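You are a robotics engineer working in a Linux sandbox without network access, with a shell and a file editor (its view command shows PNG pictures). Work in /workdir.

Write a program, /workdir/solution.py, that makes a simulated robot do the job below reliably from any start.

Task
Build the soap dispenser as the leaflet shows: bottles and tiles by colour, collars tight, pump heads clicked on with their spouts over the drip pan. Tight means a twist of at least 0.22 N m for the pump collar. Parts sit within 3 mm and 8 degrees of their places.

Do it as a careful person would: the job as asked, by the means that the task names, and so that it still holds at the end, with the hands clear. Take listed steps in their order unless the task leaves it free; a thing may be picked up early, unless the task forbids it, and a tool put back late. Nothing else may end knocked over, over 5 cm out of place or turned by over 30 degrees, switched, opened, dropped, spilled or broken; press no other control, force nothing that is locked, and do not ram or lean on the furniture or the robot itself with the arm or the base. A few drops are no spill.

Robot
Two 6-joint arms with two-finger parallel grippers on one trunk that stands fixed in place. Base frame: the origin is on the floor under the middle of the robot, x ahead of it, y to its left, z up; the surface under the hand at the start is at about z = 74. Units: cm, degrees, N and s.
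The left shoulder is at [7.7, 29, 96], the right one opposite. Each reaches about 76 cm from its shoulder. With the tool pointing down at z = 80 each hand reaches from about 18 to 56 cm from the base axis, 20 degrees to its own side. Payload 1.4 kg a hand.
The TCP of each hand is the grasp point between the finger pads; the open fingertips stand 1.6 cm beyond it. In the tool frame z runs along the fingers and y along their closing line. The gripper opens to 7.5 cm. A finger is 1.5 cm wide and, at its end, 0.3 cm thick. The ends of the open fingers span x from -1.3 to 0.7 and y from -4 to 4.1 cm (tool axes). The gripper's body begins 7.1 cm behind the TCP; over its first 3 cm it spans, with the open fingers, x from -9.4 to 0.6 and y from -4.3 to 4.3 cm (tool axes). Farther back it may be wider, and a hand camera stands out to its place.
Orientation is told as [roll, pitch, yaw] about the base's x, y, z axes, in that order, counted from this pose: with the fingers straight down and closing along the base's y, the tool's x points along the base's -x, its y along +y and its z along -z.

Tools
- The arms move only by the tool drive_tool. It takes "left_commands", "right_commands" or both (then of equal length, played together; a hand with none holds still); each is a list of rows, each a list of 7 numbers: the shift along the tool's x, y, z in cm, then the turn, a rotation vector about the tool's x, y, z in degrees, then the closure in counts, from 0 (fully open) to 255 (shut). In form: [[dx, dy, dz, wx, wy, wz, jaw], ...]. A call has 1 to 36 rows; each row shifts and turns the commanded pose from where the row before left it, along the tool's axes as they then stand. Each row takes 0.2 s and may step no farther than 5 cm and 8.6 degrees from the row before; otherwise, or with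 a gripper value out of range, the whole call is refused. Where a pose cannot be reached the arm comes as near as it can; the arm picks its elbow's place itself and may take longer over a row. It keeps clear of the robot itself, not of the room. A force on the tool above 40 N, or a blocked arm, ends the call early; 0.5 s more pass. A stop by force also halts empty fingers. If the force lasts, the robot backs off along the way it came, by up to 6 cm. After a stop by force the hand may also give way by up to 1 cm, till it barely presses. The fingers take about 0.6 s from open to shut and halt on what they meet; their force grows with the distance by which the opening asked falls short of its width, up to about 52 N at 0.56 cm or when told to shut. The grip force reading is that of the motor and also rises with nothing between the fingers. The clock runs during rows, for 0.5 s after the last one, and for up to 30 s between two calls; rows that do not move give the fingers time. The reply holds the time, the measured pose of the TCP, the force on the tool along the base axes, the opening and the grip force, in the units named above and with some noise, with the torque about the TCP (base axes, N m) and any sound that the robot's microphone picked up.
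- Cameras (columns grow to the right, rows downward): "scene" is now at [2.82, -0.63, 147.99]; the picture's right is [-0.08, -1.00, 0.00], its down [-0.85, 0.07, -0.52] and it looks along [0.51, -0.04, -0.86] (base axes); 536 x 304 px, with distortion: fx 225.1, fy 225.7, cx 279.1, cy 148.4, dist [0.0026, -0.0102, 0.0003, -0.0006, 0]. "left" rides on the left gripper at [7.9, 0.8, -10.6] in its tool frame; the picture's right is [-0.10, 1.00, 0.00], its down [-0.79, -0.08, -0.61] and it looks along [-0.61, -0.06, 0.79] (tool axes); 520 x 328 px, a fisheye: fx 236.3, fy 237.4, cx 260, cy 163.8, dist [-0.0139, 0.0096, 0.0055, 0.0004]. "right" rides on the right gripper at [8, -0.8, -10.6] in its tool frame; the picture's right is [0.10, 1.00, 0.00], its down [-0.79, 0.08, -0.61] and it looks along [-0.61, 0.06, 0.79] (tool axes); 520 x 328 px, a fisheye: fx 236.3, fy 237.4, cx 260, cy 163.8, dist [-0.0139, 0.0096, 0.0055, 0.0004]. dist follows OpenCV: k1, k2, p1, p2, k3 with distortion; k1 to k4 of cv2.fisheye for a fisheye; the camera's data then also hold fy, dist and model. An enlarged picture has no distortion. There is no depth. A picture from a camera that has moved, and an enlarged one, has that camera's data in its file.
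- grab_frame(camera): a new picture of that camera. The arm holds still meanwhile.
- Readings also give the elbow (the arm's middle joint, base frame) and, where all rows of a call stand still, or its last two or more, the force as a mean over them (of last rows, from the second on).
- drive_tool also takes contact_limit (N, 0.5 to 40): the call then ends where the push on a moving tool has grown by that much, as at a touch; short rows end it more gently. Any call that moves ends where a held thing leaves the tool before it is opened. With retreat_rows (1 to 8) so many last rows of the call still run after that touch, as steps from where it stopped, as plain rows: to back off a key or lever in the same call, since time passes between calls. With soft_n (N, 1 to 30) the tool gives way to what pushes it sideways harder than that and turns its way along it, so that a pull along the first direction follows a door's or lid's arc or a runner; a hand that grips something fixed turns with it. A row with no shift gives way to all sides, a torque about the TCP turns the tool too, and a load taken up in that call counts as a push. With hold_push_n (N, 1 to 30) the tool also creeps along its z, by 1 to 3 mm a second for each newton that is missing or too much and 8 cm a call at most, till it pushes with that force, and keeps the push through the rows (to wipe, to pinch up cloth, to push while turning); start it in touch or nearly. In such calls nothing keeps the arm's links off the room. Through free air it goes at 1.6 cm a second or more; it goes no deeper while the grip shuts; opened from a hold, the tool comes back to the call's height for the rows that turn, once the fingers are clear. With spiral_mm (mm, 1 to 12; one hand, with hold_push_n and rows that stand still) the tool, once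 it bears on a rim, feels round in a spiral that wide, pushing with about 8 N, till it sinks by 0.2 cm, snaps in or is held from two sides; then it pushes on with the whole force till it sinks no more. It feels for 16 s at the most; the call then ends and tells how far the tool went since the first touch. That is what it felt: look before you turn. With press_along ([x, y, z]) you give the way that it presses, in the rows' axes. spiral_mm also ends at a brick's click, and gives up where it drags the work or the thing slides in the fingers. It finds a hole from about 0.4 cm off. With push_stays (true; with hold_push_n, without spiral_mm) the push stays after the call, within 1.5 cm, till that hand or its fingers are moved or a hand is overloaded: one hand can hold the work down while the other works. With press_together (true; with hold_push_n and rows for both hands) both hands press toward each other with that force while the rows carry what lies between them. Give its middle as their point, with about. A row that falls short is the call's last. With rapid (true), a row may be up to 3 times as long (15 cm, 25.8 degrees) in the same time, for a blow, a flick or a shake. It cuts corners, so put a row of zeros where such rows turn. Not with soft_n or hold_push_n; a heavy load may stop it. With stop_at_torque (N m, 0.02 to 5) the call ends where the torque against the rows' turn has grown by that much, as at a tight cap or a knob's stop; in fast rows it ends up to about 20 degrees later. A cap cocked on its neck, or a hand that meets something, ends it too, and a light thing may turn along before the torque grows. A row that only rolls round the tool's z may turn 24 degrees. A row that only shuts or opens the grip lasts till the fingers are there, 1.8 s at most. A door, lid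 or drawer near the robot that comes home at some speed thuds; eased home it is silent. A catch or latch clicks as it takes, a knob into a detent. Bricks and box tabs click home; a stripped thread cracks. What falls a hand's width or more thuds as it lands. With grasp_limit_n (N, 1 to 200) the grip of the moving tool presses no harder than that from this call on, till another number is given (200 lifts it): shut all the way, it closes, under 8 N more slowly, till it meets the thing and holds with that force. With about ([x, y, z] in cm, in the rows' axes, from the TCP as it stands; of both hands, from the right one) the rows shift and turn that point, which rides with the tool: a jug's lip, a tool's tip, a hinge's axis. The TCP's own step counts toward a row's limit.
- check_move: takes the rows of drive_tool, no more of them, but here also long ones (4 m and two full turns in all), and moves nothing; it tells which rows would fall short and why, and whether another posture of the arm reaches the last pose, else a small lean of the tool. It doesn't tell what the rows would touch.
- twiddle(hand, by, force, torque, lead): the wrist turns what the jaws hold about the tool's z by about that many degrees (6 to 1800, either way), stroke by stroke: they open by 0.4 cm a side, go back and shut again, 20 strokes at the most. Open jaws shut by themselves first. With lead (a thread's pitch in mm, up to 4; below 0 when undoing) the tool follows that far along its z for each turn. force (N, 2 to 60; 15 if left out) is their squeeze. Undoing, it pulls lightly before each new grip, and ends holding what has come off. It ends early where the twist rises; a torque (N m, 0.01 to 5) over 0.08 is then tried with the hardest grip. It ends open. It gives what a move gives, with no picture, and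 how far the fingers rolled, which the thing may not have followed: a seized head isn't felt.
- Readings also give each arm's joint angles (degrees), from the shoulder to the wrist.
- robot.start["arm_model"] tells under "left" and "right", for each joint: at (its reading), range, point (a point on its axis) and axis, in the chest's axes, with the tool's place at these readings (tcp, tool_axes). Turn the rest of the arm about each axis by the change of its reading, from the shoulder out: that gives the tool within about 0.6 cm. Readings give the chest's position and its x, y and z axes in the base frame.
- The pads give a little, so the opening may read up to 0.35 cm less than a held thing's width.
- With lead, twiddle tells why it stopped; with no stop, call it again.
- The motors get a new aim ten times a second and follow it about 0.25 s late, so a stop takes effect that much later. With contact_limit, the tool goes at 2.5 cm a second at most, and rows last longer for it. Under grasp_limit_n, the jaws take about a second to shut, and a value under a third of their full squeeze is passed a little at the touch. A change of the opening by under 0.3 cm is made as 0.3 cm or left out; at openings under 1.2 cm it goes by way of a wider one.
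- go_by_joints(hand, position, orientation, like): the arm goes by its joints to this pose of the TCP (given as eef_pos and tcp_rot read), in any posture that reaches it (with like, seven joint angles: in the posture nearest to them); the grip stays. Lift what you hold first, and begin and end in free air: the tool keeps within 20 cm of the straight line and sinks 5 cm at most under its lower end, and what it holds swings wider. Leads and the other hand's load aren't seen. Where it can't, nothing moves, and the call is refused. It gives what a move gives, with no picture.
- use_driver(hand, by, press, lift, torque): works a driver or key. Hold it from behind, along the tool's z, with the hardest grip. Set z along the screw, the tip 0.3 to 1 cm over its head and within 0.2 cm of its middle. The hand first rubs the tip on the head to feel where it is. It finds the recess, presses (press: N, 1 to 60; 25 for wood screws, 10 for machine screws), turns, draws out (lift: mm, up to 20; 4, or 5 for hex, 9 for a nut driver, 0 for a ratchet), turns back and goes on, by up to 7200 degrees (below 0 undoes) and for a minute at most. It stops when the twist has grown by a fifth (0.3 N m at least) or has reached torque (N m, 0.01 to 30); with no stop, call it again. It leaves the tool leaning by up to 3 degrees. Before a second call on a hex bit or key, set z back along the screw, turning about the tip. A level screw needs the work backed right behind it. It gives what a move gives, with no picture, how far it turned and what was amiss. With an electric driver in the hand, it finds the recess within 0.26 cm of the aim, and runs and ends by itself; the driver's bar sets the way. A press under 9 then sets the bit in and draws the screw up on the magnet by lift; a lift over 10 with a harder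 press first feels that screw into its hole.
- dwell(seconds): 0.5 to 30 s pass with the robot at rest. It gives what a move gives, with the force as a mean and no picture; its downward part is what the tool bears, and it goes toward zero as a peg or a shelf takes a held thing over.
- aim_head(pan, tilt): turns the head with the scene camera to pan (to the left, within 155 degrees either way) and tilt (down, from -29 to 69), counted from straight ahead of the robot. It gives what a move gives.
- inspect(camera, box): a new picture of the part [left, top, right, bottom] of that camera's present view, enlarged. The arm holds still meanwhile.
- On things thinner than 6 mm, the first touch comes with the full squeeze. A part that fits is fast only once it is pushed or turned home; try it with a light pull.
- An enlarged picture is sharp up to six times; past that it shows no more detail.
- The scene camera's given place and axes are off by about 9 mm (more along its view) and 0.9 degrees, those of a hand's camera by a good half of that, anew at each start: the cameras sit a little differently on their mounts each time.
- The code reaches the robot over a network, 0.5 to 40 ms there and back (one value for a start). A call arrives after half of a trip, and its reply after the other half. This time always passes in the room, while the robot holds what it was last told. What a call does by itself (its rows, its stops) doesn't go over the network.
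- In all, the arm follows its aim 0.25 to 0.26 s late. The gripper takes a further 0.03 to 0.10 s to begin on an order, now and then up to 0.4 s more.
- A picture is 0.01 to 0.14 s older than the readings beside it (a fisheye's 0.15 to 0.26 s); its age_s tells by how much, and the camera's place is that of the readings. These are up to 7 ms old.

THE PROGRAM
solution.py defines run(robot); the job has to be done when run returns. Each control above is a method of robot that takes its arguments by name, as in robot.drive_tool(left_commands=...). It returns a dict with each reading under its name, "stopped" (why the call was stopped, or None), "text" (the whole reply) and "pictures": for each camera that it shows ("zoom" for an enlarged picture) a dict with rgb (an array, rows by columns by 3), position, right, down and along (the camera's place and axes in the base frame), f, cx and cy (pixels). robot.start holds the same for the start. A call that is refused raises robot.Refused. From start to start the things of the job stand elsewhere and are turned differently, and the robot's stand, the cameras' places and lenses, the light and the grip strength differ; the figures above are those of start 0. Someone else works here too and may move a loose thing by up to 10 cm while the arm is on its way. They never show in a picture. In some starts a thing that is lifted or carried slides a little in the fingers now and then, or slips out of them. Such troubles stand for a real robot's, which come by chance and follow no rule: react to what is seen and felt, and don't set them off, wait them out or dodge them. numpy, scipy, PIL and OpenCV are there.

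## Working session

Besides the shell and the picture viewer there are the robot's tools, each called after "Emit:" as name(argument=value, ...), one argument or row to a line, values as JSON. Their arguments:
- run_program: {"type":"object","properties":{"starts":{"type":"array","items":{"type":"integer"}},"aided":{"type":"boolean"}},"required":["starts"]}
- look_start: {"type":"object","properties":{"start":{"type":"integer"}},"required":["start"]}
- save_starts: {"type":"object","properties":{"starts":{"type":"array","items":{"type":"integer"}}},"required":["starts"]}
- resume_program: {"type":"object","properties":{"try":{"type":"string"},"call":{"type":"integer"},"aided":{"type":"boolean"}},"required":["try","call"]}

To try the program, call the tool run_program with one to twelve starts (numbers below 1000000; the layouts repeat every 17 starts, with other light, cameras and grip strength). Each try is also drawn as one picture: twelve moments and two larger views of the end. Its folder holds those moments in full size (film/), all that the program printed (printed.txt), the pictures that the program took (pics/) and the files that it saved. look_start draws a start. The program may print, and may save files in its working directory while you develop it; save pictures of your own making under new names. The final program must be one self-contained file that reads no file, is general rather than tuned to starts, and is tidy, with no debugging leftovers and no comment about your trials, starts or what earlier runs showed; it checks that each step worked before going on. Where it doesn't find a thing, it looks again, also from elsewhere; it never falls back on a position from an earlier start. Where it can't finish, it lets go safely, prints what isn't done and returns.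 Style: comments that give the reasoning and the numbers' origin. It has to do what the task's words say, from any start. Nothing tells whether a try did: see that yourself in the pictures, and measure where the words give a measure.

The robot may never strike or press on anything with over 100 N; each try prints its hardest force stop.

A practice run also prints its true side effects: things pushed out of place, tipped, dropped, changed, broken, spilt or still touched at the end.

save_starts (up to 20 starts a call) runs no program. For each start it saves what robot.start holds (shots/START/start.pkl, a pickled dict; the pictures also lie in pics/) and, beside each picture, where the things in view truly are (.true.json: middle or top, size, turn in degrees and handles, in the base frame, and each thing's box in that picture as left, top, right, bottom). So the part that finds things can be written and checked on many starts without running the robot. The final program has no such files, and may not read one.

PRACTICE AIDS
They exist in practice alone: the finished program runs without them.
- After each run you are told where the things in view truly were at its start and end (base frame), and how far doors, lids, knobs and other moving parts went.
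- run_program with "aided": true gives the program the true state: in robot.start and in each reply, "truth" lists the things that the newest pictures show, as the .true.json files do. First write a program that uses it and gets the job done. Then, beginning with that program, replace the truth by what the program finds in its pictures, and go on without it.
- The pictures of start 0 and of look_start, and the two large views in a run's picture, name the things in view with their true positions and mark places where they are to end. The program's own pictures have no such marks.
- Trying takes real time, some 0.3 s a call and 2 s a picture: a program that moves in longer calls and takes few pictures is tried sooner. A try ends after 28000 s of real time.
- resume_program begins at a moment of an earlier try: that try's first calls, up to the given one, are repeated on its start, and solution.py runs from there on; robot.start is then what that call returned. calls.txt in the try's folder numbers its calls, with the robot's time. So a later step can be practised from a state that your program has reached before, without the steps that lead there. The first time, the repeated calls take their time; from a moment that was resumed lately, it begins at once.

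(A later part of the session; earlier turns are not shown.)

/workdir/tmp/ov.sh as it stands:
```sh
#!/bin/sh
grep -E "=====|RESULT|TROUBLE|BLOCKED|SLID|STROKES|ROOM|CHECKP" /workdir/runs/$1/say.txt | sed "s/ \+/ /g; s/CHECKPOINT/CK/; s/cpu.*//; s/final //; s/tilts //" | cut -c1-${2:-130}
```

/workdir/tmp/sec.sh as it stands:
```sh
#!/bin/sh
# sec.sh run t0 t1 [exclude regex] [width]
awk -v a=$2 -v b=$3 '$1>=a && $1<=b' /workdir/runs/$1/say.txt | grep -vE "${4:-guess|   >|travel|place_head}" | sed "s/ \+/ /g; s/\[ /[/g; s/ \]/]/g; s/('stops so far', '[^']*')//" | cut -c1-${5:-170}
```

Emit:
run_program(
  starts=[204,206,207,209,210,212,213,215,219,220],
)

```text
start 204: the program ran to its end; ended at 1252 s after 819 calls; force stops 0; side effects: none; picture: runs/039_start204/film.png
truly, at the start (base frame, cm): green refill bottle middle [65.4, 21.3, 79.3], turned -139.0 degrees; green name tile middle [42.5, 12.4, 76.4], turned -90.0 degrees; pump insert middle [55.5, -25.5, 82.1], turned -90.0 degrees; pink refill bottle middle [57.0, 15.5, 80.2], turned 159.0 degrees; pink name tile middle [42.5, 28.0, 76.4], turned -90.0 degrees; pump insert middle [55.5, -31.0, 82.1], turned -90.0 degrees; orange refill bottle middle [58.1, 29.2, 80.2], turned -87.0 degrees; orange name tile middle [42.5, 20.2, 76.4], turned -90.0 degrees; pump insert middle [55.5, -36.5, 82.1], turned -90.0 degrees; black yoke middle [38.0, -5.0, 76.2], turned -90.0 degrees; steel drip pan middle [38.3, 25.4, 75.6], turned 85.0 degrees; pump collar middle [52.1, -19.9, 75.9], turned -164.0 degrees; pump head middle [30.3, -21.2, 75.8], turned -78.0 degrees; pump collar middle [47.7, -29.3, 75.9], turned 66.0 degrees; pump head middle [33.4, -30.4, 75.8], turned -62.0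 degrees; pump collar middle [43.6, -42.9, 75.9], turned -175.0 degrees
truly, at the end (base frame, cm): green refill bottle middle [52.6, 1.5, 81.8], turned -90.0 degrees; green name tile middle [48.8, 1.6, 78.0], turned -90.0 degrees; pump insert middle [52.7, -11.6, 83.7], turned -68.0 degrees; pink refill bottle middle [52.6, -5.0, 81.8], turned 180.0 degrees; pink name tile middle [48.8, -5.0, 78.0], turned -90.0 degrees; pump insert middle [52.6, -4.9, 83.7], turned -30.0 degrees; orange refill bottle middle [52.6, -11.6, 81.8], turned -90.0 degrees; orange name tile middle [48.8, -11.6, 78.0], turned -90.0 degrees; pump insert middle [52.6, 1.6, 83.7], turned -17.0 degrees; black yoke middle [52.7, -5.1, 84.9], turned -90.0 degrees; steel drip pan middle [45.5, -5.1, 77.2], turned 90.0 degrees; pump collar middle [52.6, -11.6, 86.6], turned 138.0 degrees; pump head middle [50.5, 1.5, 90.2], turned -89.0 degrees; pump collar middle [52.6, -5.0, 86.6], turned -34.0 degrees; pump head middle [50.5, -4.9, 90.1], turned -89.0 degrees; pump collar middle [52.6, 1.5, 86.6], turned 129.0 degrees
drip pan: the drip pan is not where it was
The dispenser is built.

start 206: the program ran to its end; ended at 1076 s after 720 calls; force stops 0; side effects: none; picture: runs/039_start206/film.png
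truly, at the start (base frame, cm): green refill bottle middle [52.0, 28.8, 80.2], turned -80.0 degrees; green name tile middle [37.5, 17.4, 76.4], turned -90.0 degrees; pump insert middle [50.5, -20.5, 82.1], turned -90.0 degrees; pink refill bottle middle [50.1, 16.1, 80.2], turned -141.0 degrees; pink name tile middle [37.5, 33.0, 76.4], turned -90.0 degrees; pump insert middle [50.5, -26.0, 82.1], turned -90.0 degrees; orange refill bottle middle [51.5, 36.3, 80.2], turned 43.0 degrees; orange name tile middle [37.5, 25.2, 76.4], turned -90.0 degrees; pump insert middle [50.5, -31.5, 82.1], turned -90.0 degrees; black yoke middle [33.0, 0.0, 76.2], turned -90.0 degrees; steel drip pan middle [26.6, 19.3, 75.6], turned 98.0 degrees; pump collar middle [45.3, -20.3, 75.9], turned -92.0 degrees; pump head middle [25.8, -12.3, 75.8], turned -84.0 degrees; pump collar middle [38.8, -29.0, 75.9], turned -101.0 degrees; pump head middle [31.5, -24.2, 75.8], turned -105.0 degrees; pump collar middle [37.4, -36.9, 75.9], turned 75.0 degrees
truly, at the end (base frame, cm): green refill bottle middle [47.6, 6.5, 81.8], turned 0.0 degrees; green name tile middle [43.8, 6.6, 78.0], turned -90.0 degrees; pump insert middle [47.6, 6.5, 83.7], turned -83.0 degrees; pink refill bottle middle [47.6, 0.0, 81.8], turned 179.0 degrees; pink name tile middle [43.8, 0.0, 78.0], turned -90.0 degrees; pump insert middle [47.6, 0.0, 83.7], turned -92.0 degrees; orange refill bottle middle [47.6, -6.6, 81.8], turned 90.0 degrees; orange name tile middle [43.7, -6.6, 78.0], turned -91.0 degrees; pump insert middle [47.5, -6.6, 83.7], turned -96.0 degrees; black yoke middle [47.6, -0.1, 84.9], turned -91.0 degrees; steel drip pan middle [40.5, -0.1, 77.2], turned 90.0 degrees; pump collar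 middle [47.6, -6.6, 86.6], turned -107.0 degrees; pump head middle [45.5, 0.0, 90.1], turned -89.0 degrees; pump collar middle [47.6, 6.5, 86.6], turned 174.0 degrees; pump head middle [45.4, 6.5, 90.1], turned -89.0 degrees; pump collar middle [47.6, 0.0, 86.6], turned 66.0 degrees
The dispenser is built.

start 207: the program ran to its end; ended at 1228 s after 818 calls; force stops 0; side effects: none; picture: runs/039_start207/film.png
truly, at the start (base frame, cm): green refill bottle middle [59.0, 25.2, 80.2], turned -90.0 degrees; green name tile middle [47.5, 17.4, 76.4], turned -90.0 degrees; pump insert middle [60.5, -20.5, 82.1], turned -90.0 degrees; pink refill bottle middle [55.6, 18.2, 80.2], turned -16.0 degrees; pink name tile middle [47.5, 33.0, 76.4], turned -90.0 degrees; pump insert middle [60.5, -26.0, 82.1], turned -90.0 degrees; orange refill bottle middle [69.9, 30.4, 79.3], turned 47.0 degrees; orange name tile middle [47.5, 25.2, 76.4], turned -90.0 degrees; pump insert middle [60.5, -31.5, 82.1], turned -90.0 degrees; black yoke middle [43.0, 0.0, 76.2], turned -90.0 degrees; steel drip pan middle [39.0, 25.0, 75.6], turned -90.0 degrees; pump collar middle [51.0, -19.0, 75.9], turned -90.0 degrees; pump head middle [43.4, -15.5, 75.8], turned -95.0 degrees; pump collar middle [48.0, -29.0, 75.9], turned 73.0 degrees; pump head middle [35.1, -27.3, 75.8], turned 60.0 degrees; pump collar middle [52.7, -38.1, 75.9], turned 168.0 degrees
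truly, at the end (base frame, cm): green refill bottle middle [57.6, 6.6, 81.8], turned -90.0 degrees; green name tile middle [53.8, 6.6, 78.0], turned -89.0 degrees; pump insert middle [57.5, 6.7, 83.7], turned -15.0 degrees; pink refill bottle middle [57.6, 0.0, 81.8], turned -90.0 degrees; pink name tile middle [53.7, 0.1, 78.0], turned -90.0 degrees; pump insert middle [57.5, 0.0, 83.7], turned -25.0 degrees; orange refill bottle middle [57.6, -6.6, 81.8], turned 0.0 degrees; orange name tile middle [53.8, -6.6, 78.0], turned -90.0 degrees; pump insert middle [57.7, -6.5, 83.7], turned -45.0 degrees; black yoke middle [57.6, 0.0, 84.9], turned -91.0 degrees; steel drip pan middle [50.5, 0.0, 77.2], turned -90.0 degrees; pump collar middle [57.6, 0.0, 86.6], turned -41.0 degrees; pump head middle [55.4, 6.7, 90.1], turned -90.0 degrees; pump collar middle [57.6, -6.6, 86.6], turned 59.0 degrees; pump head middle [55.4, 0.0, 90.2], turned -90.0 degrees; pump collar middle [57.6, 6.6, 86.6], turned -116.0 degrees
The dispenser is built.

start 209: the program ran to its end; ended at 1119 s after 734 calls; force stops 0; side effects: none; picture: runs/039_start209/film.png
truly, at the start (base frame, cm): green refill bottle middle [59.3, 26.0, 80.2], turned -69.0 degrees; green name tile middle [42.5, 17.4, 76.4], turned -90.0 degrees; pump insert middle [55.5, -20.5, 82.1], turned -90.0 degrees; pink refill bottle middle [51.7, 17.5, 80.2], turned -20.0 degrees; pink name tile middle [42.5, 33.0, 76.4], turned -90.0 degrees; pump insert middle [55.5, -26.0, 82.1], turned -90.0 degrees; orange refill bottle middle [53.3, 36.1, 80.2], turned 101.0 degrees; orange name tile middle [42.5, 25.2, 76.4], turned -90.0 degrees; pump insert middle [55.5, -31.5, 82.1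], turned -90.0 degrees; black yoke middle [38.0, 0.0, 76.2], turned -90.0 degrees; steel drip pan middle [35.4, 22.6, 75.6], turned -114.0 degrees; pump collar middle [49.5, -15.5, 75.9], turned -81.0 degrees; pump head middle [35.2, -19.9, 75.8], turned 171.0 degrees; pump collar middle [47.1, -25.6, 75.9], turned -135.0 degrees; pump head middle [35.9, -26.0, 75.8], turned -90.0 degrees; pump collar middle [46.0, -33.0, 75.9], turned -90.0 degrees
truly, at the end (base frame, cm): green refill bottle middle [52.6, 6.5, 81.8], turned -90.0 degrees; green name tile middle [48.8, 6.6, 78.0], turned -90.0 degrees; pump insert middle [52.6, 6.6, 83.7], turned -90.0 degrees; pink refill bottle middle [52.6, 0.0, 81.8], turned -90.0 degrees; pink name tile middle [48.8, 0.0, 78.0], turned -89.0 degrees; pump insert middle [52.5, 0.1, 83.7], turned -86.0 degrees; orange refill bottle middle [52.6, -6.6, 81.8], turned 0.0 degrees; orange name tile middle [48.7, -6.6, 78.0], turned -90.0 degrees; pump insert middle [52.6, -6.6, 83.7], turned -93.0 degrees; black yoke middle [52.6, -0.1, 84.9], turned -90.0 degrees; steel drip pan middle [45.5, 0.1, 77.2], turned 90.0 degrees; pump collar middle [52.6, -6.6, 86.6], turned -93.0 degrees; pump head middle [50.4, 6.6, 90.1], turned -90.0 degrees; pump collar middle [52.6, 6.5, 86.6], turned -103.0 degrees; pump head middle [50.4, 0.1, 90.2], turned -90.0 degrees; pump collar middle [52.6, 0.0, 86.6], turned -86.0 degrees
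green bottle: the green bottle is not where it was
The dispenser is built.

start 210: the program ran to its end; ended at 1171 s after 781 calls; force stops 0; side effects: none; picture: runs/039_start210/film.png
truly, at the start (base frame, cm): green refill bottle middle [59.6, 25.9, 80.2], turned -124.0 degrees; green name tile middle [42.5, 17.4, 76.4], turned -90.0 degrees; pump insert middle [55.5, -20.5, 82.1], turned -90.0 degrees; pink refill bottle middle [59.5, 16.2, 80.2], turned 24.0 degrees; pink name tile middle [42.5, 33.0, 76.4], turned -90.0 degrees; pump insert middle [55.5, -26.0, 82.1], turned -90.0 degrees; orange refill bottle middle [48.8, 32.0, 80.2], turned -35.0 degrees; orange name tile middle [42.5, 25.2, 76.4], turned -90.0 degrees; pump insert middle [55.5, -31.5, 82.1], turned -90.0 degrees; black yoke middle [38.0, 0.0, 76.2], turned -90.0 degrees; steel drip pan middle [34.0, 25.0, 75.6], turned -90.0 degrees; pump collar middle [43.8, -21.7, 75.9], turned 101.0 degrees; pump head middle [34.0, -20.8, 75.8], turned -99.0 degrees; pump collar middle [46.6, -27.4, 75.9], turned -100.0 degrees; pump head middle [28.3, -26.9, 75.8], turned -70.0 degrees; pump collar middle [41.1, -33.5, 75.9], turned -42.0 degrees
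truly, at the end (base frame, cm): green refill bottle middle [52.6, 6.6, 81.8], turned -90.0 degrees; green name tile middle [48.8, 6.6, 78.0], turned -90.0 degrees; pump insert middle [52.6, 0.1, 83.7], turned -19.0 degrees; pink refill bottle middle [52.6, 0.1, 81.8], turned 0.0 degrees; pink name tile middle [48.7, 0.1, 78.0], turned -90.0 degrees; pump insert middle [52.6, -6.6, 83.7], turned -27.0 degrees; orange refill bottle middle [52.6, -6.6, 81.8], turned -1.0 degrees; orange name tile middle [48.7, -6.6, 78.0], turned -90.0 degrees; pump insert middle [52.6, 6.6, 83.7], turned 12.0 degrees; black yoke middle [52.6, 0.1, 84.9], turned -90.0 degrees; steel drip pan middle [45.4, 0.0, 77.2], turned -90.0 degrees; pump collar middle [52.6, -6.6, 86.6], turned 104.0 degrees; pump head middle [50.5, 6.6, 90.2], turned -90.0 degrees; pump collar middle [52.6, 6.6, 86.6], turned -23.0 degrees; pump head middle [50.5, -6.6, 90.1], turned -90.0 degrees; pump collar middle [52.6, 0.1, 86.6], turned 5.0 degrees
green pump head: the pump head is not where it was
The dispenser is built.

start 212: the program ran to its end; ended at 1319 s after 808 calls; force stops 0; side effects: none; picture: runs/039_start212/film.png
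truly, at the start (base frame, cm): green refill bottle middle [49.4, 20.4, 80.2], turned -103.0 degrees; green name tile middle [42.5, 7.4, 76.4], turned -90.0 degrees; pump insert middle [55.5, -30.5, 82.1], turned -90.0 degrees; pink refill bottle middle [50.5, 8.5, 80.2], turned 116.0 degrees; pink name tile middle [42.5, 23.0, 76.4], turned -90.0 degrees; pump insert middle [55.5, -36.0, 82.1], turned -90.0 degrees; orange refill bottle middle [64.0, 26.3, 79.7], turned 129.0 degrees; orange name tile middle [42.5, 15.2, 76.4], turned -90.0 degrees; pump insert middle [55.5, -41.5, 82.1], turned -90.0 degrees; black yoke middle [38.0, -10.0, 76.2], turned -90.0 degrees; steel drip pan middle [33.3, 19.7, 75.6], turned 66.0 degrees; pump collar middle [46.3, -26.8, 75.9], turned 125.0 degrees; pump head middle [30.3, -26.7, 75.8], turned -9.0 degrees; pump collar middle [44.9, -34.9, 75.9], turned 77.0 degrees; pump head middle [35.9, -36.0, 75.8], turned -90.0 degrees; pump collar middle [39.6, -48.1, 75.9], turned -98.0 degrees
truly, at the end (base frame, cm): green refill bottle middle [52.6, -3.3, 81.8], turned 180.0 degrees; green name tile middle [48.7, -3.4, 78.0], turned -90.0 degrees; pump insert middle [52.7, -3.3, 83.7], turned -92.0 degrees; pink refill bottle middle [52.6, -10.0, 81.8], turned 90.0 degrees; pink name tile middle [48.8, -10.0, 78.0], turned -91.0 degrees; pump insert middle [52.5, -10.0, 83.7], turned -74.0 degrees; orange refill bottle middle [52.5, -16.6, 81.8], turned 88.0 degrees; orange name tile middle [48.8, -16.6, 78.0], turned -90.0 degrees; pump insert middle [52.5, -16.6, 83.7], turned -77.0 degrees; black yoke middle [52.6, -10.1, 84.9], turned -90.0 degrees; steel drip pan middle [45.5, -10.1, 77.2], turned 90.0 degrees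; pump collar middle [52.5, -16.6, 86.6], turned 64.0 degrees; pump head middle [50.5, -3.4, 90.2], turned -90.0 degrees; pump collar middle [52.6, -10.0, 86.6], turned 141.0 degrees; pump head middle [50.4, -10.0, 90.1], turned -90.0 degrees; pump collar middle [52.6, -3.3, 86.6], turned -5.0 degrees
orange pump head: the pump head is not where it was
orange pump head: the pump head is not where it was
orange pump head: no hand can take it there
orange pump head: no hand can take it there
orange pump head: no hand can take it there
orange pump head: no hand can take it there
orange pump head: no hand can take it there
Not done: orange pump head

start 213: the program ran to its end; ended at 1142 s after 741 calls; force stops 0; side effects: none; picture: runs/039_start213/film.png
truly, at the start (base frame, cm): green refill bottle middle [43.1, 30.7, 80.2], turned -98.0 degrees; green name tile middle [37.5, 22.4, 76.4], turned -90.0 degrees; pump insert middle [50.5, -15.5, 82.1], turned -90.0 degrees; pink refill bottle middle [44.2, 23.5, 80.2], turned 37.0 degrees; pink name tile middle [37.5, 38.0, 76.4], turned -90.0 degrees; pump insert middle [50.5, -21.0, 82.1], turned -90.0 degrees; orange refill bottle middle [52.8, 37.7, 80.2], turned -55.0 degrees; orange name tile middle [37.5, 30.2, 76.4], turned -90.0 degrees; pump insert middle [50.5, -26.5, 82.1], turned -90.0 degrees; black yoke middle [33.0, 5.0, 76.2], turned -90.0 degrees; steel drip pan middle [29.0, 30.0, 75.6], turned -90.0 degrees; pump collar middle [41.0, -14.0, 75.9], turned -90.0 degrees; pump head middle [30.0, -12.0, 75.8], turned -79.0 degrees; pump collar middle [41.0, -21.0, 75.9], turned -90.0 degrees; pump head middle [34.7, -21.6, 75.8], turned -169.0 degrees; pump collar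 middle [39.2, -33.0, 75.9], turned -92.0 degrees
truly, at the end (base frame, cm): green refill bottle middle [47.6, 11.6, 81.8], turned 180.0 degrees; green name tile middle [43.8, 11.6, 78.0], turned -90.0 degrees; pump insert middle [47.6, -1.6, 83.7], turned -49.0 degrees; pink refill bottle middle [47.6, 5.0, 81.8], turned 0.0 degrees; pink name tile middle [43.8, 5.0, 78.0], turned -90.0 degrees; pump insert middle [47.5, 5.1, 83.7], turned -16.0 degrees; orange refill bottle middle [47.5, -1.6, 81.8], turned -91.0 degrees; orange name tile middle [43.8, -1.6, 78.0], turned -90.0 degrees; pump insert middle [47.6, 11.5, 83.7], turned 13.0 degrees; black yoke middle [47.5, 5.1, 84.9], turned -90.0 degrees; steel drip pan middle [40.5, 4.9, 77.2], turned -90.0 degrees; pump collar middle [47.6, 11.6, 86.6], turned -12.0 degrees; pump head middle [45.4, 11.5, 90.1], turned -90.0 degrees; pump collar middle [47.5, -1.6, 86.6], turned -103.0 degrees; pump head middle [45.4, 5.0, 90.1], turned -90.0 degrees; pump collar middle [47.6, 5.0, 86.6], turned -29.0 degrees
pink bottle: the pink bottle slipped out of the fingers
The dispenser is built.

start 215: the program ran to its end; ended at 1163 s after 754 calls; force stops 0; side effects: none; picture: runs/039_start215/film.png
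truly, at the start (base frame, cm): green refill bottle middle [43.3, 18.1, 80.2], turned 11.0 degrees; green name tile middle [32.5, 7.4, 76.4], turned -90.0 degrees; pump insert middle [45.5, -30.5, 82.1], turned -90.0 degrees; pink refill bottle middle [44.0, 7.4, 80.2], turned -90.0 degrees; pink name tile middle [32.5, 23.0, 76.4], turned -90.0 degrees; pump insert middle [45.5, -36.0, 82.1], turned -90.0 degrees; orange refill bottle middle [39.4, 28.8, 80.2], turned 155.0 degrees; orange name tile middle [32.5, 15.2, 76.4], turned -90.0 degrees; pump insert middle [45.5, -41.5, 82.1], turned -90.0 degrees; black yoke middle [28.0, -10.0, 76.2], turned -90.0 degrees; steel drip pan middle [22.6, 16.5, 75.6], turned -134.0 degrees; pump collar middle [36.0, -29.0, 75.9], turned -90.0 degrees; pump head middle [23.4, -30.5, 75.8], turned 76.0 degrees; pump collar middle [37.5, -34.7, 75.9], turned -2.0 degrees; pump head middle [18.6, -40.8, 75.8], turned -92.0 degrees; pump collar middle [36.3, -47.2, 75.9], turned -27.0 degrees
truly, at the end (base frame, cm): green refill bottle middle [42.6, -3.5, 81.8], turned 90.0 degrees; green name tile middle [38.8, -3.4, 78.0], turned -90.0 degrees; pump insert middle [42.5, -10.0, 83.7], turned -40.0 degrees; pink refill bottle middle [42.5, -10.0, 81.8], turned -91.0 degrees; pink name tile middle [38.8, -10.1, 78.0], turned -90.0 degrees; pump insert middle [42.4, -16.6, 83.7], turned -60.0 degrees; orange refill bottle middle [42.5, -16.6, 81.8], turned -1.0 degrees; orange name tile middle [38.7, -16.7, 78.0], turned -90.0 degrees; pump insert middle [42.6, -3.5, 83.7], turned -4.0 degrees; black yoke middle [42.5, -10.1, 84.9], turned -90.0 degrees; steel drip pan middle [35.5, -10.1, 77.2], turned -90.0 degrees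; pump collar middle [42.6, -3.5, 86.6], turned -87.0 degrees; pump head middle [40.5, -3.5, 90.2], turned -91.0 degrees; pump collar middle [42.5, -10.0, 86.6], turned 16.0 degrees; pump head middle [40.3, -16.6, 90.1], turned -90.0 degrees; pump collar middle [42.5, -16.6, 86.6], turned 155.0 degrees
The dispenser is built.

start 219: the program ran to its end; ended at 1141 s after 754 calls; force stops 0; side effects: none; picture: runs/039_start219/film.png
truly, at the start (base frame, cm): green refill bottle middle [56.4, 15.4, 80.2], turned 96.0 degrees; green name tile middle [42.5, 12.4, 76.4], turned -90.0 degrees; pump insert middle [55.5, -25.5, 82.1], turned -90.0 degrees; pink refill bottle middle [48.1, 11.6, 80.2], turned 45.0 degrees; pink name tile middle [42.5, 28.0, 76.4], turned -90.0 degrees; pump insert middle [55.5, -31.0, 82.1], turned -90.0 degrees; orange refill bottle middle [50.4, 31.8, 80.2], turned -118.0 degrees; orange name tile middle [42.5, 20.2, 76.4], turned -90.0 degrees; pump insert middle [55.5, -36.5, 82.1], turned -90.0 degrees; black yoke middle [38.0, -5.0, 76.2], turned -90.0 degrees; steel drip pan middle [32.2, 18.9, 75.6], turned 97.0 degrees; pump collar middle [43.9, -22.4, 75.9], turned 104.0 degrees; pump head middle [36.3, -20.1, 75.8], turned -113.0 degrees; pump collar middle [42.7, -32.9, 75.9], turned -45.0 degrees; pump head middle [29.4, -27.9, 75.8], turned 114.0 degrees; pump collar middle [42.9, -39.0, 75.9], turned -94.0 degrees
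truly, at the end (base frame, cm): green refill bottle middle [52.6, 1.5, 81.8], turned 90.0 degrees; green name tile middle [48.8, 1.6, 78.0], turned -90.0 degrees; pump insert middle [52.7, -11.6, 83.7], turned -88.0 degrees; pink refill bottle middle [52.6, -5.0, 81.8], turned 90.0 degrees; pink name tile middle [48.8, -5.0, 78.0], turned -90.0 degrees; pump insert middle [52.6, 1.5, 83.7], turned -84.0 degrees; orange refill bottle middle [52.6, -11.6, 81.8], turned 179.0 degrees; orange name tile middle [48.8, -11.6, 78.0], turned -91.0 degrees; pump insert middle [52.7, -5.0, 83.7], turned -89.0 degrees; black yoke middle [52.7, -5.1, 84.9], turned -90.0 degrees; steel drip pan middle [45.5, -5.1, 77.2], turned 90.0 degrees; pump collar middle [52.6, -5.0, 86.6], turned 136.0 degrees; pump head middle [50.5, 1.5, 90.1], turned -90.0 degrees; pump collar middle [52.6, -11.6, 86.6], turned -58.0 degrees; pump head middle [50.5, -11.6, 90.2], turned -90.0 degrees; pump collar middle [52.6, 1.5, 86.6], turned -47.0 degrees
The dispenser is built.

start 220: the program ran to its end; ended at 1270 s after 811 calls; force stops 0; side effects: none; picture: runs/039_start220/film.png
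truly, at the start (base frame, cm): green refill bottle middle [69.3, 29.4, 79.3], turned 90.0 degrees; green name tile middle [47.5, 22.4, 76.4], turned -90.0 degrees; pump insert middle [60.5, -15.5, 82.1], turned -90.0 degrees; pink refill bottle middle [53.2, 21.9, 80.2], turned 115.0 degrees; pink name tile middle [47.5, 38.0, 76.4], turned -90.0 degrees; pump insert middle [60.5, -21.0, 82.1], turned -90.0 degrees; orange refill bottle middle [58.3, 42.9, 80.2], turned -119.0 degrees; orange name tile middle [47.5, 30.2, 76.4], turned -90.0 degrees; pump insert middle [60.5, -26.5, 82.1], turned -90.0 degrees; black yoke middle [43.0, 5.0, 76.2], turned -90.0 degrees; steel drip pan middle [39.6, 35.6, 75.6], turned -113.0 degrees; pump collar middle [50.2, -10.2, 75.9], turned -54.0 degrees; pump head middle [39.3, -9.9, 75.8], turned 91.0 degrees; pump collar middle [51.0, -21.0, 75.9], turned -90.0 degrees; pump head middle [40.9, -21.0, 75.8], turned -90.0 degrees; pump collar middle [48.6, -30.8, 75.9], turned 147.0 degrees
truly, at the end (base frame, cm): green refill bottle middle [57.6, 11.6, 81.8], turned 90.0 degrees; green name tile middle [53.8, 11.6, 78.0], turned -90.0 degrees; pump insert middle [57.6, 5.0, 83.7], turned -138.0 degrees; pink refill bottle middle [57.6, 5.0, 81.8], turned 180.0 degrees; pink name tile middle [53.8, 5.0, 78.0], turned -90.0 degrees; pump insert middle [57.6, -1.5, 83.7], turned -77.0 degrees; orange refill bottle middle [57.6, -1.5, 81.8], turned -90.0 degrees; orange name tile middle [53.8, -1.6, 78.0], turned -90.0 degrees; pump insert middle [57.6, 11.6, 83.7], turned -117.0 degrees; black yoke middle [57.6, 5.0, 84.9], turned -90.0 degrees; steel drip pan middle [50.5, 5.1, 77.2], turned 90.0 degrees; pump collar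 middle [57.6, 11.6, 86.6], turned -65.0 degrees; pump head middle [55.5, 5.0, 90.1], turned -90.0 degrees; pump collar middle [57.6, 4.9, 86.6], turned -54.0 degrees; pump head middle [55.4, 11.6, 90.1], turned -91.0 degrees; pump collar middle [57.6, -1.5, 86.6], turned 146.0 degrees
The dispenser is built.
```

```bash
cd /workdir; tmp/ov.sh 039_start212 | tail -28; grep -E "FOUND" runs/039_start212/say.txt | sed "s/ \+/ /g" | grep head; echo; tmp/ov.sh 039_start213 | sed -n 12,30p
```

```text
835 CK 589 orange collar 
835 ===== orange collar right True 20.0 20.0 cost 4.85 [ 53.73 -16.88 86.25] 
860 BLOCKED 0 
864 SLID [ 0.11 -0.01 0.04 -0.79 1.32 -0.33] 
881 STROKES 5.96 right 28.0 20.0 (-60, 60) 
884 RESULT collar [-0.03 -0.02 0.03 -0.07 -0.73 -0.01] 
1019 RESULT collar [-0. -0.01 0.07 -0.14 -0.89 -0. ] 
1019 CK 698 green pump head 
1019 ===== green pump head right True 28.0 28.0 cost 6.46 [53.37 -3.68 89.1 ] 
1055 RESULT pump head [ 0.04 0.07 0.25 0.45 -2.28 -0.14] 
1055 CK 729 pink pump head 
1055 ===== pink pump head right True 19.99 20.0 cost 5.82 [ 53.55 -10.28 89.1 ] 
1087 RESULT pump head [-0.02 0.07 -0. -0.16 -0.26 0.11] 
1087 CK 756 orange pump head 
1087 ===== orange pump head right True 22.56 20.0 cost 6.6 [ 53.73 -16.88 89.1 ] 
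1094 TROUBLE orange pump head the pump head is not where it was 
1097 CK 761 orange pump head 
1132 TROUBLE orange pump head the pump head is not where it was 
1136 CK 774 orange pump head 
1170 TROUBLE orange pump head no hand can take it there 
1174 CK 787 orange pump head 
1206 TROUBLE orange pump head no hand can take it there 
1209 CK 792 orange pump head 
1242 TROUBLE orange pump head no hand can take it there 
1245 CK 797 orange pump head 
1278 TROUBLE orange pump head no hand can take it there 
1281 CK 802 orange pump head 
1313 TROUBLE orange pump head no hand can take it there 
6 FOUND pump head [ 39.75 -36.47 74.9 ] 0.9 0.01 
6 FOUND pump head [ 32.14 -25.2 74.9 ] 82.61 0.0 
6 FOUND pump head [ 29.82 -41.87 74.97] 96.64 2.65 
1100 FOUND pump head [ 28.42 -41.81 75.97] -96.88 88.76 
1138 FOUND pump head [ 28. -38.68 75.77] 138.97 178.59 

185 RESULT drip pan [ 0.06 -0.05 -0.01 -0.16 -0.17 -0.12] 
185 CK 136 green bottle 
185 ===== green bottle left True 0.12 0.0 cost 3.46 [46.58 11.94 76.45] 
220 RESULT green bottle [ 0.02 -0.04 0. -0.15 -0.11 0.47] 
220 CK 162 pink bottle 
220 ===== pink bottle left True 9.93 10.0 cost 4.05 [46.54 5.34 76.45] 
231 TROUBLE pink bottle the pink bottle slipped out of the fingers 
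234 CK 172 pink bottle 
238 ===== pink bottle left True 10.15 10.0 cost 4.09 [46.54 5.34 76.45] 
272 RESULT pink bottle [ 0.03 -0.02 0. -0.13 -0.34 0.07] 
272 CK 207 orange bottle 
272 ===== orange bottle left True 20.04 20.0 cost 4.28 [46.51 -1.26 76.45] 
302 RESULT orange bottle [ 0.05 -0.02 -0.02 -0.33 -0.27 0.43] 
302 CK 236 yoke 
302 ===== yoke left True 19.95 20.0 cost 3.78 [46.54 5.34 84.45] 
330 RESULT yoke [-0.04 -0.1 -0.09 0.08 0.15 -0.12] 
330 CK 265 green pump insert 
330 ===== green pump insert right True 42.03 42.0 cost 8.4 [46.58 11.94 87.05] 
376 RESULT pump insert [-0. 0.02 0.05 -0.28 0.05 -0.02] 
```

View /workdir/runs/039_start212/film.png

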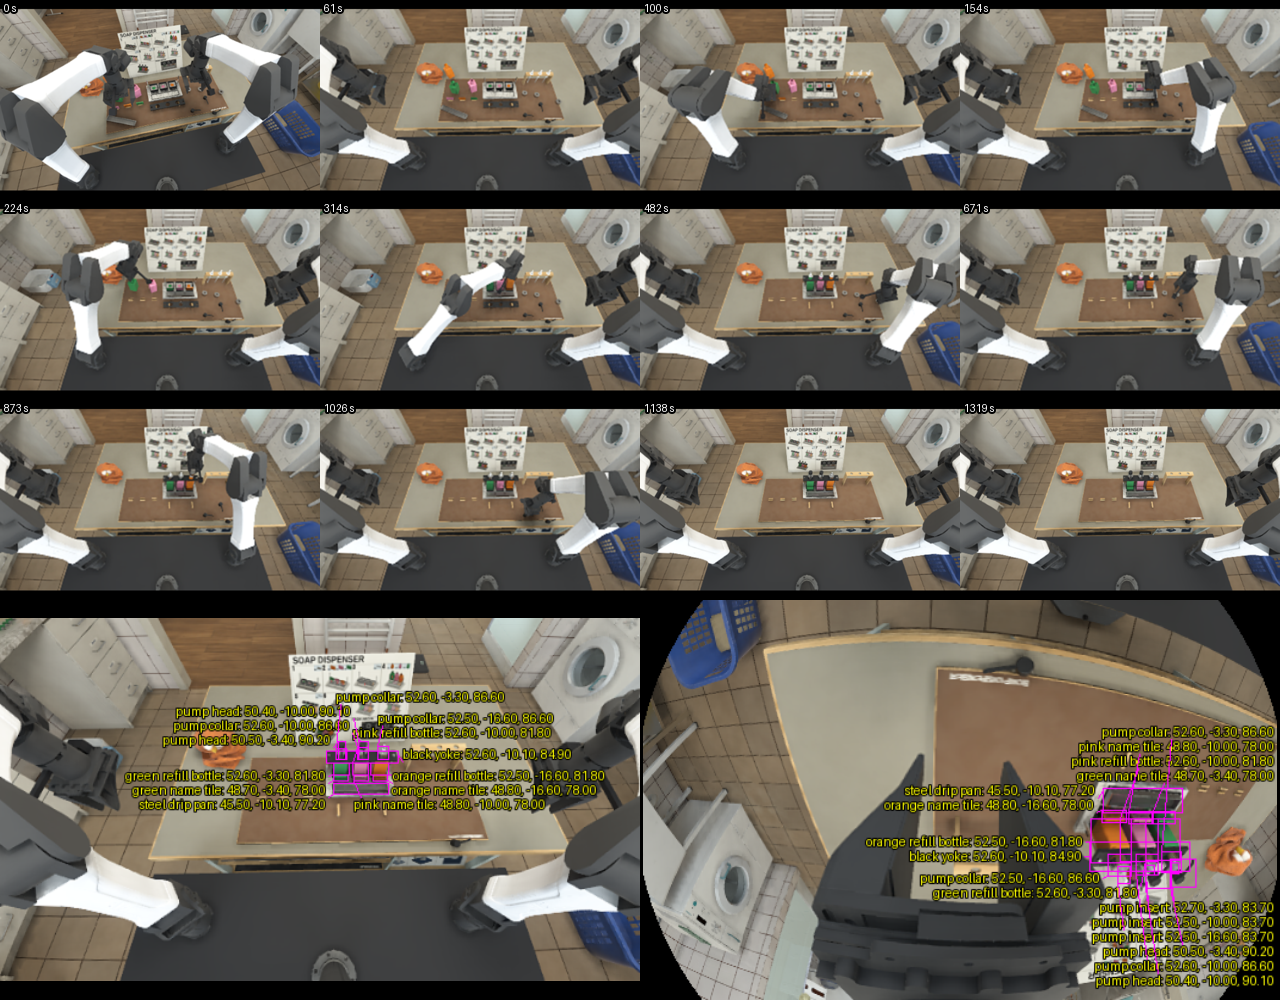

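```bash
cd /workdir && tmp/sec.sh 039_start212 1087 1175 "   >|travel|place_head" 200; tmp/sec.sh 039_start212 0 7 "   >|travel|place_head" 160 | grep -B6 "FOUND pump head \[39" | cut -c1-160; ls runs/039_start212/pics | tail -5
```

```text
1087 locate right [-0.03 0.02 -0.08 0.07 0.12 -0.1] sd [0.17 0.18 0.18] [0.02 0.02 0.02] 0.71 741 [f360]
1087 fit pump head [-0.02 0.07 -0. -0.16 -0.26 0.11] [0.03 0.02 0.04 0.79 0.74 0.41] sup 0.92 0.65 score 0.63 99 [f361]
1087 fit pump head [-0.03 0.07 0. 0.16 -1.4 -0.21] [0.04 0.02 0.05 0.94 0.75 0.39] sup 0.98 0.98 score 0.65 104 [f362]
1087 RESULT pump head [-0.02 0.07 -0. -0.16 -0.26 0.11] 
1087 CHECKPOINT 756 orange pump head cpu 137.34 
1087 ===== orange pump head right final True tilts 22.56 20.0 cost 6.6 [53.73 -16.88 89.1] 
1094 locate right [0. 0.12 -0. 0.24 -0.03 0.09] sd [0.22 0.17 0.11] [0.06 0.05 0.07] 0.75 140 [f363]
1094 fit pump head [-0.02 0.12 0.2 0.55 1.99 -0.51] [0.05 0.16 0.18 1.76 3.61 1.23] sup 0.19 0.15 score 0.1 36 [f364]
1094 fit pump head [0.25 -0.33 -0.05 -4.5 4.56 -4.77] [0.07 0.14 0.17 1.21 3.22 0.88] sup 0.23 0.18 score 0.09 36 [f365]
1094 TROUBLE orange pump head the pump head is not where it was 
1097 CHECKPOINT 761 orange pump head cpu 138.61 
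1100 guess 0.82 [28.8 -41.91 76.07] 93.06 0.52 0.48 0.24 21 
1100 guess 0.81 [29.39 -41.65 76.79] -84.16 0.38 0.33 0.21 15 
1100 guess 0.8 [28.57 -41.91 76.03] 95.63 0.58 0.38 0.31 19 
1100 guess 0.78 [28.62 -41.7 75.85] -92.62 0.42 0.1 0.19 15 
1100 guess 0.78 [29.8 -42.19 74.84] -94.08 0.5 0.34 0.28 18 
1100 guess 0.78 [29.86 -42.13 74.93] 96.11 0.54 0.38 0.23 19 
1100 guess 0.77 [28.42 -41.81 75.97] -96.88 0.61 0.45 0.31 24 
1100 FOUND pump head [28.42 -41.81 75.97] -96.88 88.76 
1132 locate right [0.06 0.03 -0.07 0.03 -0.09 -0.18] sd [0.21 0.15 0.11] [0.05 0.05 0.07] 0.82 234 [f368]
1132 fit pump head [0.35 0.42 0.09 -4.35 4.89 3.78] [0.14 0.05 0.33 3.65 0.85 1.29] sup 0.14 0.03 score 0.1 38 [f369]
1132 fit pump head [0.34 0.46 0.07 -1.5 6.22 6.4] [0.13 0.03 0.3 3.49 0.83 1.01] sup 0.19 0.06 score 0.11 43 [f370]
1132 TROUBLE orange pump head the pump head is not where it was 
1136 CHECKPOINT 774 orange pump head cpu 236.23 
1138 guess 0.8 [28.87 -41.9 76.05] -88.29 0.55 0.34 0.23 21 
1138 guess 0.79 [28.83 -41.91 76.06] 95.1 0.53 0.41 0.29 20 
1138 guess 0.78 [28.88 -41.9 76.05] 95.88 0.53 0.44 0.28 20 
1138 guess 0.77 [28.44 -41.8 75.98] -97.02 0.59 0.42 0.3 22 
1138 guess 0.77 [29.88 -42.06 74.92] 98.74 0.45 0.33 0.26 14 
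1138 guess 0.77 [28. -38.68 75.77] 138.97 0.86 0.81 0.57 26 
1138 guess 0.76 [29.82 -42.17 74.83] -94.0 0.47 0.32 0.29 17 
1138 guess 0.74 [29.4 -41.67 76.78] -81.28 0.39 0.35 0.21 14 
1138 guess 0.62 [28.69 -36.8 74.82] 89.41 0.26 0.02 0.19 9 
1138 guess 0.61 [30.53 -42.75 76.75] -161.62 0.39 0.11 0.25 19 
1138 guess 0.61 [64.93 41.16 75.15] -110.4 0.26 0.17 0.16 8 
1138 FOUND pump head [28. -38.68 75.77] 138.97 178.59 
1170 locate right [0.11 -0.06 -0.09 -0.25 -0.23 -0.15] sd [0.2 0.15 0.13] [0.03 0.06 0.08] 0.82 197 [f373]
1170 fit pump head [-0.13 -0.21 0.29 -0.31 4.25 -0.81] [0.02 0.02 0.16 1.28 1.41 0.4] sup 0.65 0.42 score 0.4 83 [f374]
1170 fit pump head [-0.14 -0.21 0.29 0.2 4.83 -0.56] [0.02 0.02 0.16 1.18 1.35 0.38] sup 0.67 0.48 score 0.43 81 [f375]
1170 TROUBLE orange pump head no hand can take it there 
1174 CHECKPOINT 787 orange pump head cpu 340.05 
6 guess 0.56 [29.4 -36.26 74.96] 100.13 0.33 0.1 0.12 10 
6 guess 0.54 [29.67 -36.1 74.92] 95.65 0.4 0.11 0.17 14 
6 guess 0.53 [39.76 -36.48 74.89] 0.75 0.97 0.95 0.83 31 
6 guess 0.52 [29.85 -47.31 74.9] -95.2 0.39 0.06 0.18 12 
6 guess 0.48 [32.93 -36.31 74.9] 176.55 0.44 0.04 0.31 14 
6 guess 0.46 [61.13 29.86 74.] -31.36 0.21 0.11 0.15 7 
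6 FOUND pump head [39.75 -36.47 74.9] 0.9 0.01 
854_zoom.png
858_right.json
858_right.png
859_zoom.json
859_zoom.png
```

```bash
cd /workdir && cat src/find.py; grep -n "def on_mat" -A28 src/model.py
```

```text
# ----------------------------------------------------------------------------
# Finding things anywhere on the table
# ----------------------------------------------------------------------------

TABLE_TOP = 74.0  # as the task gives it


def on_level(view, pixels, z):
    """Where the rays through the pixels meet the level z."""
    eye, rays = view.T[:3, 3], view.rays(pixels)
    return eye + rays * ((z - eye[2]) / np.minimum(rays[:, 2:], -1e-3))


def panorama(robot):
    """One large picture of all that the arms can reach, joined from six enlarged ones."""
    whole = View(robot.grab_frame(camera='scene')['pictures']['scene'])
    reach = whole.project(np.array([(x, side * y, TABLE_TOP + z) for side in (1, -1)
                                    for x, y, z in ((16, 56, 0), (78, 50, 12))]))
    low, high = reach.min(0), reach.max(0)
    size = min(((high - low) / (3, 2) / whole.size).max(), 0.3) * whole.size
    low = np.clip((low + high) / 2 - size * (1.5, 1), 0.04 * size, whole.size - size * (3.04, 2.04))
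    pieces = []
    for place in itertools.product(range(3), range(2)):
        box = np.r_[low + size * place - 0.03 * size, low + size * place + 1.03 * size]
        picture = robot.inspect(camera='scene', box=[*map(float, box)])['pictures']['zoom']
        # Each picture has its own exposure; the whole one serves as the measure.
        left, top, right, bottom = box.round().astype(int)
        gain = whole.rgb[top:bottom, left:right].mean((0, 1)) / picture['rgb'].mean((0, 1))
        pieces.append((View(picture), gain))
    focal = np.mean([view.focal for view, _ in pieces])
    origin = np.max([view.centre / view.focal * focal for view, _ in pieces], 0)
    extent = np.max([(view.size - view.centre) / view.focal * focal for view, _ in pieces], 0) + origin
    rgb = np.zeros((*extent.astype(int)[::-1], 3), np.float32)
    for view, gain in pieces:
        scale = focal / view.focal
        cv2.warpAffine(np.float32(view.rgb * gain), np.c_[np.diag(scale), origin - scale * view.centre],
                       rgb.shape[1::-1], rgb, borderMode=cv2.BORDER_TRANSPARENT)
    return View(dict(picture, rgb=rgb.clip(0, 255).astype(np.uint8), f=focal,
                     cx=origin[0] + 0.5, cy=origin[1] + 0.5))


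def kit_bodies(kit, order):
    """What is fixed to the mat, with the sockets' dots in the given order of colours."""
    return [(BASE, kit), (MAT, kit)] + [(DOT[c], kit @ pose((0, y, BASE_TOP))) for c, y in zip(order, SOCKET_Y)]


def place_head(view, kit, order, others=()):
    """Sets the head camera's pose right by the kit; gives the share of the kit's rim that it sees."""
    for errors in ([1.0, 1.0, 1.5, 0.9, 0.9, 1.5], [0.1] * 6):  # the task's 9 mm and 0.9 degrees, and more
        H = lever(kit[:3, 3] - view.T[:3, 3]) @ np.kron(np.eye(2), view.T[:3, :3])
        fit = Fit([view], kit_bodies(kit, order), list(others), pose(kit[:3, 3]), H @ spread(errors) @ H.T)
        note('place_head', fit.delta, fit.support, fit.count, fit=fit)  #DBG
        view.T = inv(fit.motion) @ view.T
    return fit.support if fit.count > 100 else 0.0


def find_kit(view):
    """The kit's pose and its dots' colours from left to right, or None. Sets the view right."""
    hues, dots = tint(view.image)[..., 1:], []
    level = TABLE_TOP + MAT_THICKNESS + BASE_TOP
    for colour, depth in itertools.product(COLOURS, (0.55, 0.3)):  # strong light makes a dot pale
        hue = TINTS[PAINT[colour], 1:]
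        like = (hues @ hue > depth * hue @ hue) & (hues @ hue > 0.7 * np.linalg.norm(hue) * np.linalg.norm(hues, axis=2))
        _, _, stats, middles = cv2.connectedComponentsWithStats(like.astype(np.uint8))
        for p, pixels in zip(on_level(view, middles[1:], level), stats[1:, cv2.CC_STAT_AREA]):
            area = pixels * np.sum((p - view.T[:3, 3]) ** 2) / view.focal.prod()
            if 1.8 < area < 8:  # a dot measures 4.5 square cm
                dots.append((colour, p))
    rows = []
    for row in itertools.permutations(dots, 3):
        order, (left, middle, right) = zip(*row)
        flaw = abs(np.linalg.norm(left - right) - 2 * PITCH) + np.linalg.norm(left + right - 2 * middle)
        if len(set(order)) == 3 and left[1] > right[1] and flaw < 2:
            rows.append((flaw, order, middle, math.degrees(math.atan2(right[0] - left[0], left[1] - right[1]))))
    told = view.T
    for _, order, middle, yaw in sorted(rows, key=lambda row: row[0])[:20]:
        kit, view.T = pose(middle - (0, 0, BASE_TOP), rot([0, 0, yaw])), told
        if place_head(view, kit, order) > 0.55:
            # The kit lies level on the table, which tells the camera's tilt and height. Its other
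            # errors cannot be told from the kit's own place, so they stay as the robot gives them.
            back = spin(yaw_of(told @ inv(view.T)))
            back[:2, 3] = told[:2, 3] - apply(back, view.T[:3, 3])[:2]
            view.T = back @ view.T
            return back @ kit, order
    view.T = told
    return None


def on_mat(kit, points, margin=0.0):
    """Whether points are over the mat, were it wider by margin all round."""
    xy = (points[..., :2] - kit[:2, 3]) @ kit[:2, :2]
    return np.maximum(MAT_LO - xy, xy - MAT_HI).max(-1) <= margin


def ground(kit, p, margin=0.0):
    """The height of the mat or the table at a point."""
    return kit[2, 3] - (0 if on_mat(kit, p, margin) else MAT_THICKNESS)


def leeway(kit, solids, T):
    """How far a thing at T may be from lying flat (cm and degrees). It can lean where it
    reaches onto the mat, but has its weight beside it, and where it lies on the base's fences."""
    corners = apply(T, np.vstack([s.box for s in solids]))
    feet = corners[corners[:, 2] < corners[:, 2].min() + 2.5]
    leans = on_mat(kit, feet, 0.4).any() and not on_mat(kit, apply(T, solids[0].middle), -0.8)
    leans = leans or feet[:, 2].min() > kit[2, 3] + 1.2
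    return (0.4, 8, 8) if leans else (0.05, 0.3, 0.3)


def right_way_up(view, T):
    """A tile's outline does not tell its top from its foot, but its dark name is in the upper half."""
    def brightness(U):
        face = 0.25 * np.sign(apply(inv(U), view.T[:3, 3])[0])
        name = [(face, y, z) for y in np.linspace(-1.4, 1.4, 30) for z in np.linspace(1.6, 2.2, 5)]
        u, v = view.project(apply(U, name)).round().astype(int).clip(0, view.size - 1).T
        return view.image[v, u].mean()

    return min((T, T @ pose((0, 0, 2.97), rot([180, 0, 0]))), key=brightness)


class Finder:
    """Searches a view for solids that lie on the table or the mat, or else on the base, among the
    edges that known bodies leave unexplained."""
    SECTORS, CELL = 16, 8.0  # edge directions told apart; cm over which a thing looks much the same

    def __init__(self, view, kit, on_base=False):
        self.view, self.kit, self.on_base = view, kit, on_base
        gx, gy = (cv2.Sobel(view.image, cv2.CV_32F, *d) for d in ((1, 0), (0, 1)))
        strongest = (gx ** 2 + gy ** 2).argmax(2)[..., None]
        gx, gy = (np.take_along_axis(g, strongest, 2)[..., 0] for g in (gx, gy))
        v, u = np.nonzero(cv2.Canny(gx.astype(np.int16), gy.astype(np.int16), 14, 24, L2gradient=True))
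        across = np.c_[gx[v, u], gy[v, u]] / np.hypot(gx[v, u], gy[v, u])[:, None]
        self.uv, self.across = np.tile(np.c_[u, v], (2, 1)), np.vstack([across, -across])
        # At half size: where the picture has another colour than the bare mat or table.
        tints = tint(cv2.copyMakeBorder(view.image, 0, 2, 0, 2, cv2.BORDER_REPLICATE)[:view.size[1] + 1:2, :view.size[0] + 1:2])
        pixels = 2.0 * np.indices(tints.shape[:2])[::-1].reshape(2, -1).T
        paint = cast([(MAT, kit)], view.T[:3, 3], view.rays(pixels))[1].reshape(tints.shape[:2])
        self.covered = np.ones(paint.shape, np.float32)
        for bare in (paint == PAINT['mat'], paint == PAINT['table']):
            if bare.any():
                unlike = np.linalg.norm((tints[bare] - np.median(tints[bare], 0)) / [0.3, 0.05, 0.05], axis=1)
                self.covered[bare] = np.clip(unlike - 1, 0, 1)

    def sector(self, across):
        return np.rint(np.arctan2(across[:, 1], across[:, 0]) * self.SECTORS / (2 * np.pi)).astype(int) % self.SECTORS

    def evidence(self, paint, known):
        """For each edge direction, a half-size picture of where a thing of that paint may end."""
        view = self.view
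        inner, beyond = (cast(known, view.T[:3, 3], view.rays(self.uv + k * self.across))[1] for k in (-3, 3))
        # In front of a known body, only a vivid thing of another colour is surely told from it.
        new = np.isin(inner, [PAINT['mat'], PAINT['table']]) & (inner == beyond)
        new |= (inner != paint) & (list(PAINTS)[paint] in COLOURS or self.on_base)
        maps = np.zeros((self.SECTORS, *(view.size[::-1] // 2 + 1)), np.float32)
        for some in np.array_split(np.nonzero(new)[0], new.sum() // 20000 + 1) if new.any() else ():
            edges = dict(uv=self.uv[some].astype(float), across=self.across[some], beyond=beyond[some],
                         paint=np.full(len(some), paint), crease=np.zeros(len(some), bool))
            marks = np.minimum(edge_marks(view, edges, 1)[0].max(1) / 0.6, 1)
            u, v = (self.uv[some] // 2).T
            for turn, share in ((-1, 0.8), (0, 1), (1, 0.8)):
                np.maximum.at(maps, ((self.sector(edges['across']) + turn) % self.SECTORS, v, u), share * marks)
        return np.array([np.maximum(cv2.dilate(m, np.ones((3, 3))), 0.7 * cv2.dilate(m, np.ones((5, 5)))) for m in maps])

    def guesses(self, maps, solids, rest):
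        """Scores and poses in which the solids' outline would lie on unexplained edges."""
        view, limit, busy = self.view, np.array(maps.shape[:0:-1]) - 1, (maps > 0.5).sum(0)
        shown = [s for s in solids if not s.mute]
        core = np.vstack([s.middle + share * (s.corners[::len(s.corners) // 8] - s.middle)
                          for s in shown if s.paint == shown[0].paint for share in (0.25, 0.6)])
        lying = up((BASE_TOP + 0.4) * self.on_base) @ rest.pose
        corners = apply(lying, np.vstack([s.box for s in shown]))
        radius, height = np.linalg.norm(corners[:, :2], axis=1).max(), corners[:, 2].max()
        cube = np.array(list(itertools.product((-1, 1), (-1, 1), (0, 1))))
        area = ((-9, 0), (-12, 13)) if self.on_base else ((-25, 24), (-52, 53))
        for x, y in itertools.product(*(np.arange(*ends, self.CELL) for ends in area)):
            p = apply(self.kit, (x, y, 0))
            p[2] = ground(self.kit, p)
            if rest.leaning and len({ground(self.kit, p + 0.8 * self.CELL * d) for d in cube}) == 1:
                continue
            middle = p + (0, 0, height / 2)
            anchor = view.project(middle)
            span = (view.project(middle + cube * (0.55 * self.CELL, 0.55 * self.CELL, 0)) - anchor) // 2
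            low, high = span.min(0).astype(int), span.max(0).astype(int)
            box = view.project(p + cube * (radius, radius, height)) // 2
            (left, top), (right, bottom) = np.clip([box.min(0) + low, box.max(0) + high], 0, limit).astype(int)
            if not view.shows(anchor, -20) or busy[top:bottom, left:right].sum() < 8 * np.ptp(box, axis=0).sum():
                continue
            shifts = np.mgrid[low[0]:high[0] + 2:2, low[1]:high[1] + 2:2].reshape(2, -1).T
            poses = [pose(p) @ spin(yaw) @ lying for yaw in rest.yaws(min(15, 40 / radius))]  # 7 mm at the rim
            scores = np.zeros((len(poses), len(shifts)))
            for score, T in zip(scores, poses):
                edges = outline(view, [(solids, T)], [(rest.stand, T)], gap=max(4, 1.2 * radius), whole=True)
                if len(edges['uv']) >= 10:
                    (u, v), (i, j) = (np.clip((pixels // 2).astype(int) + shifts[:, None], 0, limit).T
                                      for pixels in (edges['uv'], view.project(apply(T, core))))
                    outward = edges['across'] * np.where(edges['paint'] == PAINT['other'], -1, 1)[:, None]  # holes
                    score += maps[self.sector(outward)[:, None], v, u].mean(0) * np.minimum(self.covered[j, i].mean(0) / 0.6, 1)
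            places = on_level(view, anchor + 2 * shifts, self.kit[2, 3] + height / 2)
            while scores.max() > 0.35:
                k, n = np.unravel_index(scores.argmax(), scores.shape)
                # What has its middle at the mat's very edge still stands on the mat.
                there = on_level(view, anchor + 2 * shifts[n], ground(self.kit, places[n], 0.5) + height / 2)[0]
                yield scores[k, n], pose(there - middle) @ poses[k]
                scores[:, np.linalg.norm(places - places[n], axis=1) < max(radius, 2.3)] = 0

    def find(self, solids, rests, known, most=1):
        """The poses of up to so many such things, each with the one of the rests that it lies in."""
        middles, maps = np.array([s.middle for s in solids]), self.evidence(solids[0].paint, known)
        guesses = [(score, T, rest) for rest in rests for score, T in self.guesses(maps, solids, rest)
                   if clearance(apply(T, middles)[None], known)[0] > -0.1
                   and (not rest.leaning or leeway(self.kit, solids, T)[1] > 1)]
        fits = []
        for score, T, rest in sorted(guesses, key=lambda guess: -guess[0])[:3 + 4 * most]:
            if any(apart(T, U)[0] < 0.5 and rank > 0.55 for rank, U, _ in fits):
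                continue
            loose = leeway(self.kit, solids, T)
            for spreads in ([0.6, 0.6, *loose, 12], [0.2, 0.2, *loose, 4]):
                fit = Fit([self.view], [(solids + rest.stand, T)], known, pose(apply(T, middles[0])), spread(spreads), small=True)
                T = fit.motion @ T
            note('guess', score, T[:3, 3], yaw_of(T), fit.support, fit.weakest, fit.score, fit.count)  #DBG
            if fit.support > 0.5 and fit.support * score > 0.4 and fit.weakest > 0.2 and fit.count >= 12:
                fits.append((fit.score * score ** 2 * min(1, 0.4 + fit.weakest), T, rest))
        found = []
        for _, T, rest in sorted(fits, key=lambda fit: -fit[0]):
            if len(found) < most and clearance(apply(T, middles)[None], [(solids, U) for U, _ in found])[0] > 0.2:
                found.append((T, rest))
        return found
```

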